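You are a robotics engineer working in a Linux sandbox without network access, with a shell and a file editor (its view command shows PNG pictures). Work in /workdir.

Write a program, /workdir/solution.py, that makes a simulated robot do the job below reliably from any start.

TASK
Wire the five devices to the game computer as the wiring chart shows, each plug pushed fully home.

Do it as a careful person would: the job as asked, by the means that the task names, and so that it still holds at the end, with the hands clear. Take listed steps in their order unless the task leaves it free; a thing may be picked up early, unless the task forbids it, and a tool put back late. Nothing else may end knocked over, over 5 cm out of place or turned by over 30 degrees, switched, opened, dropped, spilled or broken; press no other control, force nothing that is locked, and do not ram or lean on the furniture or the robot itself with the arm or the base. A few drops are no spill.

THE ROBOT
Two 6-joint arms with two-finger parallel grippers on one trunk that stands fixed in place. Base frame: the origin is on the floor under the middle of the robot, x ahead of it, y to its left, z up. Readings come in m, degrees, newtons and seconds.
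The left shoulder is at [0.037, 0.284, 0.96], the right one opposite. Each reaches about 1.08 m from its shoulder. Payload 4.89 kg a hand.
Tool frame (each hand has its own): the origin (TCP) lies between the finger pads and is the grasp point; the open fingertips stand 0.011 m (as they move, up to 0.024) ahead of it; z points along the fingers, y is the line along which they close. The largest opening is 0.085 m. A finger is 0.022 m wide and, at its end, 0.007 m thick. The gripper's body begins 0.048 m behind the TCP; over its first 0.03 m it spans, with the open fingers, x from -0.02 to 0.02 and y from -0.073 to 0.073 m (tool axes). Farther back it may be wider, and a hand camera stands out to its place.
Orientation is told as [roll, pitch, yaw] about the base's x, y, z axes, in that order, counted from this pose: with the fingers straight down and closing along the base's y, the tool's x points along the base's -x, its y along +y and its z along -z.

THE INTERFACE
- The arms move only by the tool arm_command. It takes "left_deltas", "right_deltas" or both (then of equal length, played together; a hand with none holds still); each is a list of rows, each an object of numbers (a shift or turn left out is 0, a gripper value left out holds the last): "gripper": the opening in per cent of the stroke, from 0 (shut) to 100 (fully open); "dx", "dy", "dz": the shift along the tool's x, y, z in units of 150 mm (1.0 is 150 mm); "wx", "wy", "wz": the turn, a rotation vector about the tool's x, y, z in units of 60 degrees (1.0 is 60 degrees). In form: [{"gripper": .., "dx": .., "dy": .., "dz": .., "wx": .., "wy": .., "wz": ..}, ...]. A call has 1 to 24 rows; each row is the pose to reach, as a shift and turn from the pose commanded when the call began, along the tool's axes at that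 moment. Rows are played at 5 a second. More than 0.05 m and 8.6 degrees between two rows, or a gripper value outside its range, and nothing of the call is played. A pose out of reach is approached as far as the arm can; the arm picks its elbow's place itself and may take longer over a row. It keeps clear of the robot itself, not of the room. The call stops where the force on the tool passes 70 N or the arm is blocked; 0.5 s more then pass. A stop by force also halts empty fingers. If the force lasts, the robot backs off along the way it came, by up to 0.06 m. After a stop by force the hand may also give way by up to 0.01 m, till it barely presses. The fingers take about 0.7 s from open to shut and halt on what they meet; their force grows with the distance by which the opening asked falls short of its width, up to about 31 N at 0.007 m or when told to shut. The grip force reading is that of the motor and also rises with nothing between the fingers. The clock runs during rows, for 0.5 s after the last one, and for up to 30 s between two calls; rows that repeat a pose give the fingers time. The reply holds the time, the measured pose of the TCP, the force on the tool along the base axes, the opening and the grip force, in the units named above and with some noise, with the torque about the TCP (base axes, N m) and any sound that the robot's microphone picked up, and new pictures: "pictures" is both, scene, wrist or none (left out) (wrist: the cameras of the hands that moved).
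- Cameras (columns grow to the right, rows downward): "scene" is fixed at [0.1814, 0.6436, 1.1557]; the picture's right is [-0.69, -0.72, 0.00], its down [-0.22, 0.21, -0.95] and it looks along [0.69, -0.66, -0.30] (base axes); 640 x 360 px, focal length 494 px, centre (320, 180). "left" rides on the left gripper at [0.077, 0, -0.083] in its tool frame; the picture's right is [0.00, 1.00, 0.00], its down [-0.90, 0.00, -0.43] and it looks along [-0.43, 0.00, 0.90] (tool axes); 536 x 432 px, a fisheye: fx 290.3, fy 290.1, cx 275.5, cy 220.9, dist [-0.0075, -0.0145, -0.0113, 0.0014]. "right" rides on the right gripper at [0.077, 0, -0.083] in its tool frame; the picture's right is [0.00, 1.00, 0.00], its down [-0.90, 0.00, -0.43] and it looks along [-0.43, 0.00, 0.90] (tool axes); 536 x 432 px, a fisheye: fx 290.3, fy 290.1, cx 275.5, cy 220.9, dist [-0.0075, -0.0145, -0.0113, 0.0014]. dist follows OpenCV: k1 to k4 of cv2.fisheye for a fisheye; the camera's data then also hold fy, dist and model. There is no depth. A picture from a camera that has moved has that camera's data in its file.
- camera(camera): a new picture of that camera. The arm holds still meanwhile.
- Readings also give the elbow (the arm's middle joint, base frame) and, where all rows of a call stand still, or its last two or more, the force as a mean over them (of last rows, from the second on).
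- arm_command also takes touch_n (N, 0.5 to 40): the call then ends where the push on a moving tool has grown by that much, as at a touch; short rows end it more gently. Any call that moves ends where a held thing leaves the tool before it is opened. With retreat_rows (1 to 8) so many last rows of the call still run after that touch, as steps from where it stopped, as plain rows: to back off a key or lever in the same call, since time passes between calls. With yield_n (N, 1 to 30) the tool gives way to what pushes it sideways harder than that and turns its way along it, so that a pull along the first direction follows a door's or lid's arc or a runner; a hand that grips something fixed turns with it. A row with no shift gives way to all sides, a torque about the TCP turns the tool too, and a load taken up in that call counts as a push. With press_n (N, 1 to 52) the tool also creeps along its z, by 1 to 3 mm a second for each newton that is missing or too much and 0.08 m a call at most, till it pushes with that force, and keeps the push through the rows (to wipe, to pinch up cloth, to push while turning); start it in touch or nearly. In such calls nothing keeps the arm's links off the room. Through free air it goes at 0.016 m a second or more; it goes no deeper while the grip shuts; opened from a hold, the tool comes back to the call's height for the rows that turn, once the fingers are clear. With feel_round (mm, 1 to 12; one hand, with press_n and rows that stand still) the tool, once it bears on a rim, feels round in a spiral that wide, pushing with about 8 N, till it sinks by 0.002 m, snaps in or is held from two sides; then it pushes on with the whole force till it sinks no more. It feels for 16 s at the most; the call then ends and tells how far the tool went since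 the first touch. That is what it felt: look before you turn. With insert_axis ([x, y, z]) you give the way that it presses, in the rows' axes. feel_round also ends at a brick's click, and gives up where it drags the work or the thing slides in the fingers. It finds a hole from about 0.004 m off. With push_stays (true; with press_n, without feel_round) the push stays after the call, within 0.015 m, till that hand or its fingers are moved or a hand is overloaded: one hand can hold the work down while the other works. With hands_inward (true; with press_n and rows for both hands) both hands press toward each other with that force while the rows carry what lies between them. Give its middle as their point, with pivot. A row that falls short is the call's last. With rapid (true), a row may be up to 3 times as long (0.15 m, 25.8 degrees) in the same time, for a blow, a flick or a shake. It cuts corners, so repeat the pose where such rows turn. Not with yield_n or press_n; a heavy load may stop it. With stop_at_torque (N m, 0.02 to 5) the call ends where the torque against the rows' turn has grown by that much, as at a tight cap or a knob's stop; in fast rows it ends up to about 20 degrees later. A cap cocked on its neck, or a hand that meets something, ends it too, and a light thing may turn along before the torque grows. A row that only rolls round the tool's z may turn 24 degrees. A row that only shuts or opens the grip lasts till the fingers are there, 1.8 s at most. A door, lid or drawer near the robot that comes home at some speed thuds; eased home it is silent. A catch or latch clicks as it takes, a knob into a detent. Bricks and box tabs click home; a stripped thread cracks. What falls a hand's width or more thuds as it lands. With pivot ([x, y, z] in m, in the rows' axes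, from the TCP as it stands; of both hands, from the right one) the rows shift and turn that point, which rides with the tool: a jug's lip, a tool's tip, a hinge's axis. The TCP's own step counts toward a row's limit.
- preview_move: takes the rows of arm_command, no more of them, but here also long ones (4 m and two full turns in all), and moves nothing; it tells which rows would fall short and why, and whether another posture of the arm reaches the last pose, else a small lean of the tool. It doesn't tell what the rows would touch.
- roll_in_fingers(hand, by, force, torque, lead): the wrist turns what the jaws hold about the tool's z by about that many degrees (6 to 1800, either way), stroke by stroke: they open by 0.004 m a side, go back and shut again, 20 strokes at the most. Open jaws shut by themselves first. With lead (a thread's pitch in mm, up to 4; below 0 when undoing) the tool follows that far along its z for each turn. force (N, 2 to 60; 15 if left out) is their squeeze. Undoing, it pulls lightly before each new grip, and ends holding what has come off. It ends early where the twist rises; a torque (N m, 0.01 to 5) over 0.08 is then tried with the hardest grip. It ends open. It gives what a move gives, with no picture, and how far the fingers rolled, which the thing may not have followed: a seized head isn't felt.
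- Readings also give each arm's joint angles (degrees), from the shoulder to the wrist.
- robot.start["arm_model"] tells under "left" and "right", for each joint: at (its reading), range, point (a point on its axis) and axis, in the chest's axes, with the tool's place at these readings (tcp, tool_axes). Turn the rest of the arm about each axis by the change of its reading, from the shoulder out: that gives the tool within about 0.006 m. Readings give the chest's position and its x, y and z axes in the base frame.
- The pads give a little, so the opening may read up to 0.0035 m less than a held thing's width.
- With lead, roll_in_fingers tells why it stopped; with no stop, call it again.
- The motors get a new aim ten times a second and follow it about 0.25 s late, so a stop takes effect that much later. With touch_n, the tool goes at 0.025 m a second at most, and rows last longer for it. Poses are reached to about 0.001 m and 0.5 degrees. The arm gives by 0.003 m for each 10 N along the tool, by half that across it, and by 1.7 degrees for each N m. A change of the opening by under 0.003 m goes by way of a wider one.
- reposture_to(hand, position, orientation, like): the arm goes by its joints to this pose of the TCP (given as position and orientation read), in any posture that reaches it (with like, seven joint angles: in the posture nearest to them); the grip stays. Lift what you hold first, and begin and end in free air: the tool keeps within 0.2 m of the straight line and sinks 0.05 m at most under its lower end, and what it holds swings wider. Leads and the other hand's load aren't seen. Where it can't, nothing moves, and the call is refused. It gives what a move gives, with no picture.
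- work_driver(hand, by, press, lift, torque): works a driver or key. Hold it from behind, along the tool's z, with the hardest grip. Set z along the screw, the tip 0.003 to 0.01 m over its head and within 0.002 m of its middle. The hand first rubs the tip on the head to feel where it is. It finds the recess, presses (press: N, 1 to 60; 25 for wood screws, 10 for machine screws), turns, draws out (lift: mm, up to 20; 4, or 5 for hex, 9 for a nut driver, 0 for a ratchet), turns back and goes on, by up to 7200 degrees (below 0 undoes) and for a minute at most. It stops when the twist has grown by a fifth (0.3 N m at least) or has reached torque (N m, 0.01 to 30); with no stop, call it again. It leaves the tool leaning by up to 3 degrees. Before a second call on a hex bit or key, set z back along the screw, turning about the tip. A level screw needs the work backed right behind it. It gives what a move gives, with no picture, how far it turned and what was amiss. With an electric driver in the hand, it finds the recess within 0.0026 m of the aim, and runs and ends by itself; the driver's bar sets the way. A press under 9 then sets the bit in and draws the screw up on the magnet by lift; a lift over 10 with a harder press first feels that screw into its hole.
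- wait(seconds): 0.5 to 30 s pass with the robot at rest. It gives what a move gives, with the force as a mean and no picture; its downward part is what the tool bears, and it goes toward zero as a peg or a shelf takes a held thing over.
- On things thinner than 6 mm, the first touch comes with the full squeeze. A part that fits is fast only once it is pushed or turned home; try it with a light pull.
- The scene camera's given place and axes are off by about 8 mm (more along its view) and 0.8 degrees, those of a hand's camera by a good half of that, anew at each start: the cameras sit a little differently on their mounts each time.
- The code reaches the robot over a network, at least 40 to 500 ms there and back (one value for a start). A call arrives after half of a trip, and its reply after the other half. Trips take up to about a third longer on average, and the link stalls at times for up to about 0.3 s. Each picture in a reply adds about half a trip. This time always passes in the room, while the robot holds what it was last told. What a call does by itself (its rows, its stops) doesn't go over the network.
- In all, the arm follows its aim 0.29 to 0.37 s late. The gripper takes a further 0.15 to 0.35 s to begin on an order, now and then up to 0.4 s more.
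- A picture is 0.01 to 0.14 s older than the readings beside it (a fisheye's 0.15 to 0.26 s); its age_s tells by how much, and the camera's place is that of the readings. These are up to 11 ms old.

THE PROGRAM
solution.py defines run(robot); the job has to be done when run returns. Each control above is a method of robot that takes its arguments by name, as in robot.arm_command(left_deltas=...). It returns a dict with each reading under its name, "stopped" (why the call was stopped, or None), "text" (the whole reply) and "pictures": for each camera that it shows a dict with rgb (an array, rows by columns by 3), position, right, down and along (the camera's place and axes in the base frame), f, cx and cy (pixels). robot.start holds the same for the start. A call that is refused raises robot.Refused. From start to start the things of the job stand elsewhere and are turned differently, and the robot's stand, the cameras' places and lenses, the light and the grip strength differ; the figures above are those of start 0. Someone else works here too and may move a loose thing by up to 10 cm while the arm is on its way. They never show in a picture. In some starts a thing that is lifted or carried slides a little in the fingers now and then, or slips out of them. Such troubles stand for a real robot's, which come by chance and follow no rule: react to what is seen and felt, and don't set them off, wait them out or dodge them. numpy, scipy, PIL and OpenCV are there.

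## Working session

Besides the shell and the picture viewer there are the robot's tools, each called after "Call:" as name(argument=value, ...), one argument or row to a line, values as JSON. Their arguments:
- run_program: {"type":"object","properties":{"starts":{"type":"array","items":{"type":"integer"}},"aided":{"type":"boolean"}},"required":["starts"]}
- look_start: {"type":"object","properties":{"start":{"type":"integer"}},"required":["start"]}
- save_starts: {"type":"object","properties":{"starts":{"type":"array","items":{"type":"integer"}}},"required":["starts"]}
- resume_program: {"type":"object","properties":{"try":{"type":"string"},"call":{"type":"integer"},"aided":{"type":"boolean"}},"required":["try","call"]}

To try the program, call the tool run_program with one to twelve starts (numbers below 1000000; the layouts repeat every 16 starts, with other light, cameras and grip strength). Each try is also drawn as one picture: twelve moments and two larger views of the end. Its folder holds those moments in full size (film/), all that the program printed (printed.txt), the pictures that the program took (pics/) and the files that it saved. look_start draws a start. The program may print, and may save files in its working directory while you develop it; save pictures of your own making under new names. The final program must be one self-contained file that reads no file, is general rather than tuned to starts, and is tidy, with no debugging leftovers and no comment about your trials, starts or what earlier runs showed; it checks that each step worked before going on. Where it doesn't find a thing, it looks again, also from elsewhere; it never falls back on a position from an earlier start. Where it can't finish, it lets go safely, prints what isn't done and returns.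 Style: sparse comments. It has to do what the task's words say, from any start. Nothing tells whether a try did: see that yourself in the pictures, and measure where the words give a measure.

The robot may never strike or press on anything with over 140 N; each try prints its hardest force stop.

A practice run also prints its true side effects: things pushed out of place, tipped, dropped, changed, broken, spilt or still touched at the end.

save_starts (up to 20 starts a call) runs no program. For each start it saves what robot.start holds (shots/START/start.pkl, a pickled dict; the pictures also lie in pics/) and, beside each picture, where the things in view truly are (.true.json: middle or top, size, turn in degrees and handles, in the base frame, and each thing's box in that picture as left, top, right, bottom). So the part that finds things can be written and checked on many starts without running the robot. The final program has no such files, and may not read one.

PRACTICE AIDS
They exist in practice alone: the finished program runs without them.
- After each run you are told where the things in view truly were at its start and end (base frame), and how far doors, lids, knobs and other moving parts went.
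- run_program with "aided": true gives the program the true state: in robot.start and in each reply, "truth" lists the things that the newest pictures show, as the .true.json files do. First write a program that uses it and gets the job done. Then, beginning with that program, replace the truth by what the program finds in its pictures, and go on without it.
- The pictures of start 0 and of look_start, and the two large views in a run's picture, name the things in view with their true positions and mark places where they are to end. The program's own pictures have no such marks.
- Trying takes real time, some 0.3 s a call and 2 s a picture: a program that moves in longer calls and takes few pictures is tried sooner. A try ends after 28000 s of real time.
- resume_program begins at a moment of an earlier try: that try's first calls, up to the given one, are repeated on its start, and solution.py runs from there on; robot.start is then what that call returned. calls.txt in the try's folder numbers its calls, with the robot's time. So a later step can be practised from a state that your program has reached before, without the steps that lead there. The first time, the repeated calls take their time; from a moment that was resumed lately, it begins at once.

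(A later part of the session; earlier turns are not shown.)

```bash
cd /workdir; ls; wc -l src/*; cat build.sh; cat src/a_base.py
```

```text
__pycache__
build.sh
common.py
lib.py
mk.py
mont.py
pics
runs
shots
solution.py
src
start0
t1.pkl
t1.py
t10.py
t11.py
t12.py
t2.py
t3.py
t4.py
t5.py
t6.py
t7.py
t8.py
t9.py
v
  154 src/a_base.py
  154 src/b_sockets.py
  246 src/c_plugs.py
  122 src/d_rig.py
   20 src/dbg.py
  358 src/e_plan.py
  280 src/f_job.py
   61 src/x1.py
 1395 total
#!/bin/bash
cd /workdir
if [ "$1" = final ]; then
  cat src/a_base.py src/b_sockets.py src/c_plugs.py src/d_rig.py src/e_plan.py src/f_job.py | grep -v '#D$' > solution.py
else
  cat src/a_base.py src/b_sockets.py src/c_plugs.py src/d_rig.py src/e_plan.py src/dbg.py ${1:-src/f_job.py} $2 > solution.py
fi
python3 -m py_compile solution.py
"""Wires five devices to the game computer, colour to colour as the chart shows."""
import functools
import itertools
from dataclasses import dataclass, replace

import cv2
import numpy as np
from scipy.optimize import least_squares
from scipy.sparse.csgraph import dijkstra
from scipy.spatial import cKDTree
from scipy.spatial.transform import Rotation

MM = 0.001
UP = np.array([0.0, 0.0, 1.0])
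FINGERS_DOWN = np.diag([-1.0, 1.0, -1.0])
HANDS = ("left", "right")
SIDES = {"left": 1, "right": -1}
WOOD = np.array([200.0, 165.0, 115.0])


@dataclass(frozen=True)
class Kind:
    """A lead's colour (with the table top at WOOD) and its sizes in mm."""
    rgb: tuple
    round: bool
    width: float
    height: float
    body: float
    bevel: float
    tip: float
    hole: tuple


KINDS = {
    "green": Kind((62, 128, 59), True, 11.9, 11.9, 28.1, 1.2, 14.0, (5.7, 5.7)),
    "red": Kind((165, 35, 26), False, 16.7, 10.9, 27.8, 1.4, 9.0, (14.5, 7.0)),
    "yellow": Kind((198, 157, 35), True, 12.9, 12.9, 28.2, 1.2, 10.0, (7.7, 7.7)),
    "purple": Kind((97, 57, 138), False, 20.8, 11.9, 27.8, 1.5, 9.0, (16.5, 6.8)),
    "blue": Kind((35, 70, 140), False, 15.8, 13.9, 27.8, 1.5, 13.0, (14.5, 10.7)),
}
COLOURS = tuple(KINDS)
BARE, OTHER = len(COLOURS), len(COLOURS) + 1
GREY = np.array([190.0, 178.0, 165.0])
SHADES = [(kind.rgb, index) for index, kind in enumerate(KINDS.values())] + [
    ((100, 145, 85), COLOURS.index("green")), ((178, 80, 57), COLOURS.index("red")),
    ((210, 172, 55), COLOURS.index("yellow")), ((125, 85, 135), COLOURS.index("purple")),
    ((75, 95, 135), COLOURS.index("blue")),
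    (WOOD, BARE), ((130, 95, 55), BARE), ((170, 120, 80), BARE), ((205, 180, 140), BARE),
    (GREY, OTHER), ((180, 178, 185), OTHER)]


def unit(v):
    return v / np.maximum(np.linalg.norm(v, axis=-1, keepdims=True), 1e-12)


def turn(rotvec):
    return Rotation.from_rotvec(rotvec).as_matrix()


def rotvec(matrix):
    return Rotation.from_matrix(matrix).as_rotvec()


def heading(yaw):
    return np.array([np.cos(yaw), np.sin(yaw), 0.0])


def wrap(angle):
    return (angle + np.pi) % (2 * np.pi) - np.pi


def leaning(yaw, lean):
    """Tool axes with the fingers leant from straight down toward the heading yaw."""
    return turn(UP * yaw) @ turn([0.0, -lean, 0.0]) @ FINGERS_DOWN


def classify(rgb, palest=18):
    """Each pixel's index in COLOURS, or BARE for the table top, or OTHER."""
    nearest = np.argmax((rgb + 2.0) @ unit(np.array([s for s, _ in SHADES], np.float32)).T, axis=-1)
    labels = np.array([label for _, label in SHADES], np.uint8)[nearest]
    labels[np.ptp(rgb, axis=-1) < palest] = OTHER
    return labels


class View:
    """A hand camera's picture, with that camera's shared mount correction."""

    def __init__(self, hand, picture, mount):
        self.hand, self.mount = hand, mount
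        self.told_origin = np.array(picture["position"], float)
        u, _, vt = np.linalg.svd(np.array([picture[k] for k in ("right", "down", "along")]).T)
        self.told_axes = u @ vt
        self.focal = np.array([picture["f"], picture.get("fy", picture["f"])])
        self.centre = np.array([picture["cx"], picture["cy"]])
        self.lens = np.array(picture["dist"], float)
        raw = np.asarray(picture["rgb"], np.float32)
        self.rgb = (raw * (WOOD / self.wood_colour(raw))).astype(np.float32)
        self.size = np.array(raw.shape[1::-1])
        self.labels = classify(cv2.GaussianBlur(self.rgb, (0, 0), 0.6))

    @staticmethod
    def wood_colour(raw):
        pixels = raw[:260:3, 40:-40:3].reshape(-1, 3) + 1.0
        warm, pale = pixels[:, 0] / pixels[:, 1], pixels[:, 2] / pixels[:, 1]
        wood = pixels[(warm > 1.0) & (warm < 1.45) & (pale > 0.5) & (pale < 0.88) & (pixels[:, 1] > 50)]
        return np.median(wood, axis=0) if len(wood) > 200 else WOOD

    def frame(self, mount=None):
        mount = self.mount if mount is None else mount
        return self.told_origin + self.told_axes @ mount[:3], self.told_axes @ turn(mount[3:])

    def bend(self, angle):
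        return angle * np.polyval(np.r_[self.lens[::-1], 1.0], angle ** 2)

    def project(self, points, mount=None):
        origin, axes = self.frame(mount)
        q = (points - origin) @ axes
        angle = np.minimum(np.arctan2(np.linalg.norm(q[..., :2], axis=-1), q[..., 2]), 1.4)
        return unit(q[..., :2]) * self.bend(angle)[..., None] * self.focal + self.centre

    def rays(self, pixels):
        q = (pixels - self.centre) / self.focal
        angles = np.linspace(0.0, 1.4, 400)
        angle = np.interp(np.linalg.norm(q, axis=-1), self.bend(angles), angles)[..., None]
        return np.concatenate([unit(q) * np.sin(angle), np.cos(angle)], axis=-1) @ self.frame()[1].T

    def onto_plane(self, pixels, point, normal):
        origin, rays = self.frame()[0], self.rays(np.asarray(pixels, float))
        return origin + rays * (((point - origin) @ normal) / (rays @ normal))[..., None]

    def shows(self, pixels, margin=4):
        inside = np.all((pixels >= margin) & (pixels < self.size - margin), axis=-1)
        return inside & (np.linalg.norm(pixels - self.centre, axis=-1) < self.focal[0] - margin)

    def sample(self, pixels, image=None, mode=cv2.INTER_LINEAR):
        pixels = np.asarray(pixels, np.float32)
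        return cv2.remap(self.rgb if image is None else image, pixels[..., 0], pixels[..., 1], mode,
                         borderMode=cv2.BORDER_REPLICATE)

    def labels_at(self, points):
        """The label seen at each point; -1 outside the picture."""
        pixels = self.project(points)
        at = np.clip(np.round(pixels).astype(int), 0, self.size - 1)
        return np.where(self.shows(pixels), self.labels[at[..., 1], at[..., 0]].astype(int), -1)

    def mask(self, colour):
        return (self.labels == COLOURS.index(colour)).astype(np.uint8)

    def foreign(self, colour):
        """The pixels of the other leads' colours."""
        mask = ((self.labels < BARE) & (self.labels != COLOURS.index(colour))).astype(np.uint8)
        return cv2.morphologyEx(mask, cv2.MORPH_OPEN, np.ones((2, 2), np.uint8))
```

```bash
cd /workdir; cat src/b_sockets.py src/c_plugs.py
```

```text
PLATE = np.array([33.0, 28.0]) * MM
PATCH_STEP = 0.25 * MM


def face_patch(view, centre, yaw, half):
    """The picture laid onto the upright face through centre; rows run up, columns to the left."""
    n = np.round(np.asarray(half) / PATCH_STEP).astype(int)
    ups, lefts = np.mgrid[-n[1]:n[1] + 1, -n[0]:n[0] + 1] * PATCH_STEP
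    pixels = view.project(centre + lefts[..., None] * heading(yaw + np.pi / 2) + ups[..., None] * UP)
    return view.sample(pixels, mode=cv2.INTER_CUBIC), view.shows(pixels).all()


def tint(rgb, colour):
    """How much of a colour the pixels hold: greys give 0."""
    grey = unit(GREY)
    own = np.array(KINDS[colour].rgb, float)
    way = own - grey * (own @ grey)
    return (rgb @ (way / (way @ own))).astype(np.float32)


def find_hole(view, colour, centre, yaw, reach):
    """The pixel of the socket's hole within reach of centre, or None."""
    kind = KINDS[colour]
    half = np.array(kind.hole) * MM / 2
    n = np.round((half + 5 * MM) / PATCH_STEP).astype(int)
    ups, lefts = np.mgrid[-n[1]:n[1] + 1, -n[0]:n[0] + 1] * PATCH_STEP
    outside = np.hypot(ups, lefts) - half[0] if kind.round else np.maximum(abs(lefts) - half[0], abs(ups) - half[1])
    pixel_size = np.linalg.norm(centre - view.frame()[0]) / view.focal[0]
    template = np.clip(outside / PATCH_STEP + 0.5, 0, 1).astype(np.float32)
    template = cv2.GaussianBlur(template, (0, 0), pixel_size / PATCH_STEP)
    patch, whole = face_patch(view, centre, yaw, n * PATCH_STEP + reach)
    if not whole:
        return None
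    patch = tint(patch, colour)
    match = cv2.matchTemplate(patch, template, cv2.TM_CCOEFF_NORMED)
    i, j = np.unravel_index(np.argmax(match), match.shape)
    if match[i, j] < 0.88 or not (0 < i < match.shape[0] - 1 and 0 < j < match.shape[1] - 1):
        return None
    if np.median(patch[i:i + template.shape[0], j:j + template.shape[1]][template > 0.8]) < 0.3:
        return None
    up = (i + peak_offset(*match[i - 1:i + 2, j]) - match.shape[0] // 2) * PATCH_STEP
    left = (j + peak_offset(*match[i, j - 1:j + 2]) - match.shape[1] // 2) * PATCH_STEP
    return view.project(centre + left * heading(yaw + np.pi / 2) + up * UP)


def peak_offset(before, peak, after):
    return 0.5 * (before - after) / min(before - 2 * peak + after, -1e-9)


def plate_candidates(view):
    """(colour, pixel, rough height) of each socket plate in a picture, going by its apparent size."""
    found = []
    origin = view.frame()[0]
    for colour in COLOURS:
        count, parts, stats, middles = cv2.connectedComponentsWithStats(view.mask(colour), connectivity=4)
        for k in range(1, count):
            ray = view.rays(middles[k])
            if stats[k, cv2.CC_STAT_AREA] < 40 or ray[0] < 0.3 or ray[2] > -0.3:
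                continue
            flat = view.onto_plane(np.argwhere(parts == k)[:, ::-1], origin + ray, heading(0.0))
            (_, _), sides, _ = cv2.minAreaRect(flat[:, 1:].astype(np.float32))
            scale = PLATE / np.maximum(sorted(sides, reverse=True), 1e-6)
            if scale.max() < 0.6 and scale.max() < 1.5 * scale.min():
                pixel = find_hole(view, colour, origin + ray * scale.mean(), 0.0, 3 * MM)
                if pixel is not None:
                    found.append((colour, pixel, origin[2] + ray[2] * scale.mean()))
    return found


def common_height(plates):
    """The height at which the sightings (view, colour, pixel, rough height) of each plate meet."""
    colours = np.array([plate[1] for plate in plates])
    alike = colours[:, None] == colours

    def agreement(height):
        places = np.array([view.onto_plane(pixel, UP * height, UP) for view, _, pixel, _ in plates])
        return np.sum(alike * np.exp(-(np.linalg.norm(places[:, None] - places, axis=-1) / 0.012) ** 2))

    return max(np.median([plate[3] for plate in plates]) + np.arange(-0.06, 0.06, 0.003), key=agreement)


class Sockets:
    """The ten sockets, adjusted together with the hand cameras' mounts from all sightings."""

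    def __init__(self, mounts):
        self.mounts = mounts
        self.places = {}
        self.sightings = []
        self.yaw = 0.0

    def identify(self, views):
        """Tells the computer's tight group of five plates from the devices' plates."""
        groups = {colour: [] for colour in COLOURS}
        plates = [(view, *plate) for view in views for plate in plate_candidates(view)]
        if not plates:
            return False
        height = common_height(plates)
        placed = [(view, colour, pixel, view.onto_plane(pixel, UP * height, UP)) for view, colour, pixel, _ in plates]
        face = np.median([place[0] for *_, place in placed])
        for view, colour, pixel, place in placed:
            if abs(place[0] - face) < 0.04:
                group = next((g for g in groups[colour] if np.linalg.norm(g[0][0] - place) < 0.04), None)
                if group is None:
                    groups[colour].append(group := [])
                group.append((place, view, pixel))
        if any(len(g) < 2 for g in groups.values()):
            return False
        pairs = [sorted(groups[colour], key=len)[-2:] for colour in COLOURS]
        middles = [[np.median([s[0] for s in group], axis=0) for group in pair] for pair in pairs]
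        choice = min(itertools.product((0, 1), repeat=len(COLOURS)),
                     key=lambda c: np.var([m[k] for m, k in zip(middles, c)], axis=0).sum())
        for colour, pair, middle, k in zip(COLOURS, pairs, middles, choice):
            for end, index in (("computer", k), ("device", 1 - k)):
                self.places[colour, end] = middle[index]
                self.sightings += [(view, (colour, end), pixel) for _, view, pixel in pair[index]]
        self.adjust()
        return True

    def note(self, view, reach=4 * MM):
        """Adds the holes that a picture shows."""
        known = {name for seen, name, _ in self.sightings if seen is view}
        for name in self.places:
            offset = self.places[name] - view.frame()[0]
            if name not in known and np.linalg.norm(offset) < 0.4 and unit(offset) @ heading(self.yaw) > 0.45:
                pixel = find_hole(view, name[0], self.places[name], self.yaw, reach)
                if pixel is not None:
                    self.sightings.append((view, name, pixel))

    def adjust(self):
        names = list(self.places)
        by_view = {}
        for view, name, pixel in self.sightings:
            by_view.setdefault(view, []).append((names.index(name), *pixel))
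        by_view = {view: np.array(rows) for view, rows in by_view.items()}
        scale = np.tile([4 * MM] * 3 + [np.radians(0.5)] * 3, 2)

        def misfit(x):
            mounts = dict(zip(HANDS, x[:12].reshape(2, 6)))
            places = x[12:].reshape(-1, 3)
            errors = [(view.project(places[rows[:, 0].astype(int)], mounts[view.hand]) - rows[:, 1:]).ravel() / 0.4
                      for view, rows in by_view.items()]
            off_line = places[:, 0] - np.polyval(np.polyfit(places[:, 1], places[:, 0], 1), places[:, 1])
            in_row = np.r_[off_line, places[:, 2] - places[:, 2].mean()] / (0.5 * MM)
            return np.concatenate(errors + [x[:12] / scale, in_row])

        start = np.concatenate([self.mounts[h] for h in HANDS] + [self.places[n] for n in names])
        x = least_squares(misfit, start, loss="soft_l1", x_scale=MM, max_nfev=25).x
        for hand, mount in zip(HANDS, x[:12].reshape(2, 6)):
            self.mounts[hand][:] = mount
        places = x[12:].reshape(-1, 3)
        self.places = dict(zip(names, places))
        self.yaw = -np.arctan(np.polyfit(places[:, 1], places[:, 0], 1)[0])




BOOT = 10 * MM


def ring(x, radius, count=24):
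    angle = np.arange(count) * 2 * np.pi / count
    return np.stack([np.full(count, x), radius * np.cos(angle), radius * np.sin(angle)], axis=1)


def block(x0, x1, width, height, is_round):
    if is_round:
        return np.vstack([ring(x0, width / 2), ring(x1, width / 2)])
    return np.array(list(itertools.product((x0, x1), (-width / 2, width / 2), (-height / 2, height / 2))))


@dataclass
class Plug:
    """A plug's pose: the middle of its body, and axes with x toward the tip and y across its width.

    fringe is how many pixels of its colour the finger pads mirror on either side.
    """
    colour: str
    middle: np.ndarray
    axes: np.ndarray
    score: float = 0.0
    fringe: float = 0.0

    @property
    def kind(self):
        return KINDS[self.colour]

    @property
    def yaw(self):
        return np.arctan2(self.axes[1, 0], self.axes[0, 0])

    @property
    def tip(self):
        return self.middle + self.axes[:, 0] * (self.kind.body / 2 + self.kind.tip) * MM

    def place(self, points):
        return self.middle + points @ self.axes.T

    def moved(self, step):
        return replace(self, middle=self.middle + step[:3], axes=turn(step[3:6]) @ self.axes,
                       fringe=self.fringe + step[6])

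    def reversed(self):
        return replace(self, axes=self.axes * (-1, -1, 1))

    def rolled(self):
        return replace(self, axes=self.axes @ turn([np.pi / 2, 0.0, 0.0]))

    def seen_from(self, pose):
        return replace(self, middle=(self.middle - pose.place) @ pose.axes, axes=pose.axes.T @ self.axes)

    def carried_by(self, pose):
        return replace(self, middle=pose.to_base(self.middle), axes=pose.axes @ self.axes)

    def body_points(self, inset=0.0):
        k = self.kind
        half = k.body / 2 * MM - inset
        return block(-half, half, k.width * MM - 2 * inset, k.height * MM - 2 * inset, k.round)

    def boot_points(self):
        rear = -self.kind.body / 2 * MM
        return np.vstack([ring(rear, 3.6 * MM, 8), ring(rear - BOOT, 2.7 * MM, 8)])

    def tip_points(self):
        k = self.kind
        width, height = (np.array(k.hole) - 2.2) * MM
        return block(k.body / 2 * MM, (k.body / 2 + k.tip) * MM, width, height, k.round)

    def hull(self, view, points):
        return cv2.convexHull(view.project(self.place(points)).astype(np.float32))


def silhouette(view, plug, spacing=1.5):
    """Points round the body's outline in plug axes, and their outward normals in the picture."""
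    points = plug.body_points(plug.kind.bevel * MM)
    pixels = view.project(plug.place(points))
    order = cv2.convexHull(pixels.astype(np.float32), returnPoints=False).ravel()
    order = np.append(order, order[0])
    along = np.r_[0.0, np.cumsum(np.linalg.norm(np.diff(pixels[order], axis=0), axis=1))]
    at = np.arange(0.3, along[-1], spacing)
    side = np.searchsorted(along, at) - 1
    share = ((at - along[side]) / (along[side + 1] - along[side]))[:, None]
    rim = points[order[side]] * (1 - share) + points[order[side + 1]] * share
    normals = unit(pixels[order[side + 1]] - pixels[order[side]])[:, ::-1] * [1, -1]
    outward = np.sum(normals * (view.project(plug.place(rim)) - pixels.mean(axis=0)), axis=1)
    return rim, normals * np.sign(outward)[:, None]


def outline_pixels(view, plug, rim, normals):
    points = plug.place(rim)
    swell = plug.kind.bevel * MM * view.focal[0] / np.linalg.norm(points - view.frame()[0], axis=1)
    return view.project(points) + normals * (swell + plug.fringe * (abs(normals[:, 0]) > 0.8))[:, None]


def colour_edges(view, colour, pixels, normals, reach):
    """How far along each normal the colour ends, and where such an edge was found."""
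    step = 0.25
    offsets = np.arange(-reach - 3, reach + 3.01, step)
    profile = view.sample(pixels[:, None] + offsets[None, :, None] * normals[:, None], mode=cv2.INTER_CUBIC)
    own = classify(profile, 10) == COLOURS.index(colour)
    gap, rows = int(2.5 / step), np.arange(len(pixels))
    at = np.arange(gap + 1, len(offsets) - gap - 1)
    ends = own[:, at] & ~own[:, at + 1] & own[:, at - gap // 2] & ~own[:, at + gap]
    rough = at[np.argmin(np.where(ends, abs(offsets[at]), np.inf), axis=1)]
    window = profile[rows[:, None], rough[:, None] + np.arange(-gap, gap + 1)]
    # Splitting off the background's hue keeps shadows from shifting the edge.
    inner, outer = window[:, :2].mean(axis=1), window[:, -2:].mean(axis=1)
    outer = unit(outer + GREY * 0.1)
    way = unit(inner - outer * np.sum(inner * outer, axis=1, keepdims=True))
    fall = np.maximum(-np.diff(np.einsum("nsc,nc->ns", window, way), axis=1), 0.0) ** 2
    fine = (fall @ (np.arange(-gap, gap) + 0.5)) / np.maximum(fall.sum(axis=1), 1e-9)
    return offsets[rough] + fine * step, ends.any(axis=1) & view.shows(pixels)


def edge_marks(view, plug, reach):
    """Outline points of the plug's body with the edge pixels that the picture has for them."""
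    rim, normals = silhouette(view, plug)
    pixels = outline_pixels(view, plug, rim, normals)
    shift, found = colour_edges(view, plug.colour, pixels, normals, reach)
    free = np.ones(len(rim), bool)
    parts = [plug.boot_points()]
    if (view.frame()[0] - plug.middle) @ plug.axes[:, 0] > plug.kind.body / 2 * MM:
        parts.append(plug.tip_points())
    for part in parts:
        hull = plug.hull(view, part)
        free &= np.array([cv2.pointPolygonTest(hull, tuple(p), True) < -1.5 for p in pixels.tolist()])
    keep = free & found
    return rim[keep], normals[keep], (pixels + normals * shift[:, None])[keep], max(free.sum(), 1)


def fit_plug(views, plug, prior, reaches=(7, 5, 3, 2, 2)):
    """Fits the plug's outline to the pictures; prior(plug) gives what else is expected, in sigmas."""
    for reach in reaches:
        marks = [(view, *edge_marks(view, plug, reach)) for view in views]
        if sum(len(m[1]) for m in marks) < 8:
            return replace(plug, score=0.0)

        def gaps(trial):
            return np.concatenate([np.sum((outline_pixels(view, trial, rim, normals) - edge) * normals, axis=1)
                                   for view, rim, normals, edge, _ in marks])

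        def misfit(step):
            trial = plug.moved(step)
            width = 0.25 * reach
            gap = gaps(trial)
            return np.concatenate([gap / np.sqrt(1 + (gap / width) ** 2), prior(trial)])

        plug = plug.moved(least_squares(misfit, np.zeros(7), x_scale=[MM] * 3 + [0.05] * 3 + [1], max_nfev=6).x)
    plug.score = np.sum(abs(gaps(plug)) < 1.0) / sum(m[-1] for m in marks)
    return plug


def rest_height(plug):
    """How high the body's middle is when it rests on a flat top with these axes."""
    return -(plug.body_points() @ plug.axes[2]).min()


def lying_prior(table, start, slack=1.0):
    def prior(plug):
        spin = rotvec(plug.axes @ start.axes.T) @ start.axes[:, 0]
        loose = 1.0 if plug.kind.round else slack
        return np.array([(plug.middle[2] - rest_height(plug) - table) / (0.7 * MM * slack),
                         plug.axes[2, 0] / np.radians(1.5 * slack), spin / np.radians(2.0 * loose),
                         plug.fringe / 0.02])
    return prior


def near_prior(start, shift_mm, turn_degrees, fringe):
    """Keeps a plug near start; the sigmas are along and about start's own axes."""
    def prior(plug):
        return np.r_[(plug.middle - start.middle) @ start.axes / MM / shift_mm,
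                     np.degrees(rotvec(plug.axes @ start.axes.T) @ start.axes) / turn_degrees,
                     (plug.fringe - start.fringe) / fringe]
    return prior


def lying_plug(colour, middle, yaw, roll, table):
    plug = Plug(colour, np.array(middle, float), turn(UP * yaw) @ turn([roll, 0.0, 0.0]))
    plug.middle[2] = table + rest_height(plug)
    return plug


def likeness(view, plug):
    """How well the picture bears out this plug, up to 1, and how surely its cord is at the rear."""
    half = plug.kind.body / 2 * MM
    lead_out = np.vstack([ring(-half, 3.6 * MM, 8), ring(-half - 1.8 * BOOT, 2 * MM, 8)])
    hulls = [plug.hull(view, part) for part in (plug.body_points(0.3 * MM), lead_out, -lead_out)]
    if not view.shows(hulls[0].reshape(-1, 2), 1).all():
        return 0.0, 0.0
    margin = max(2, round(2.5 * MM * view.focal[0] / np.linalg.norm(plug.middle - view.frame()[0])))
    corners = np.vstack(hulls).reshape(-1, 2)
    low = np.maximum(corners.min(axis=0).astype(int) - margin - 1, 0)
    high = np.minimum(corners.max(axis=0).astype(int) + margin + 2, view.size)
    labels = view.labels[low[1]:high[1], low[0]:high[0]]
    own = labels == COLOURS.index(plug.colour)
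    unhidden = own | (labels >= BARE)
    body, tail, nose = (cv2.fillConvexPoly(np.zeros(own.shape, np.uint8), np.round((hull - low) * 8).astype(np.int32),
                                           1, shift=3) for hull in hulls)
    halo = cv2.dilate(body, cv2.getStructuringElement(cv2.MORPH_ELLIPSE, (2 * margin + 1,) * 2)) > (body | tail)

    def share(part):
        return (own & part).sum() / max((unhidden & part).sum(), 0.7 * part.sum(), 1)

    corded = share(tail > body) - share(nose > body)
    return 0.8 * share(body > 0) + 0.25 * corded - 1.2 * (own & halo).sum() / body.sum(), corded


def plug_blobs(view, colour, table):
    """Where this colour is thicker than a cord, taken as lying on the table."""
    mask = cv2.morphologyEx(view.mask(colour), cv2.MORPH_CLOSE, np.ones((3, 3), np.uint8))
    span = int(4 * MM * view.focal[0] / (view.frame()[0][2] - table)) * 2 + 1
    bridged = cv2.morphologyEx(mask, cv2.MORPH_CLOSE, cv2.getStructuringElement(cv2.MORPH_ELLIPSE, (span, span)))
    mask |= bridged & cv2.dilate(view.foreign(colour), np.ones((3, 3), np.uint8))
    depth = cv2.distanceTransform(mask, cv2.DIST_L2, 5)
    pixels = np.argwhere(depth > 2)[:, ::-1]
    pixels = pixels[view.rays(pixels)[:, 2] < -0.25]
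    places = view.onto_plane(pixels, UP * (table + 6 * MM), UP)
    scale = np.linalg.norm(places - view.frame()[0], axis=1) / view.focal[0]
    thick = (depth[pixels[:, 1], pixels[:, 0]] - 0.5) * scale > 3.7 * MM
    core = np.zeros_like(mask)
    core[pixels[thick, 1], pixels[thick, 0]] = 1
    count, parts = cv2.connectedComponents(core)
    part = parts[pixels[:, 1], pixels[:, 0]]
    blobs = [places[part == k] for k in range(1, count)]
    return [b.mean(axis=0) for b in blobs if len(b) >= 4 and np.ptp(b, axis=0).max() < 0.06]


def read_plug(view, colour, middle, table):
    """The best reading of a plug lying near middle, flat or on its side."""
    readings = []
    for roll in (0.0,) if KINDS[colour].round else (0.0, np.pi / 2):
        guesses = [lying_plug(colour, middle + heading(yaw) * 1.5 * MM, yaw, roll, table)
                   for yaw in np.radians(np.arange(0, 360, 15))]
        guess = max(guesses, key=lambda guess: likeness(view, guess)[0])
        for guess in (guess, guess.reversed()):
            plug = fit_plug([view], guess, lying_prior(table, guess), (6, 4, 2))
            plug.score = 0.75 * likeness(view, plug)[0] + 0.25 * plug.score - (0.1 if roll else 0.0)
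            readings.append(plug)
        if max(plug.score for plug in readings) > 0.8:
            break
    return max(readings, key=lambda plug: plug.score)
```

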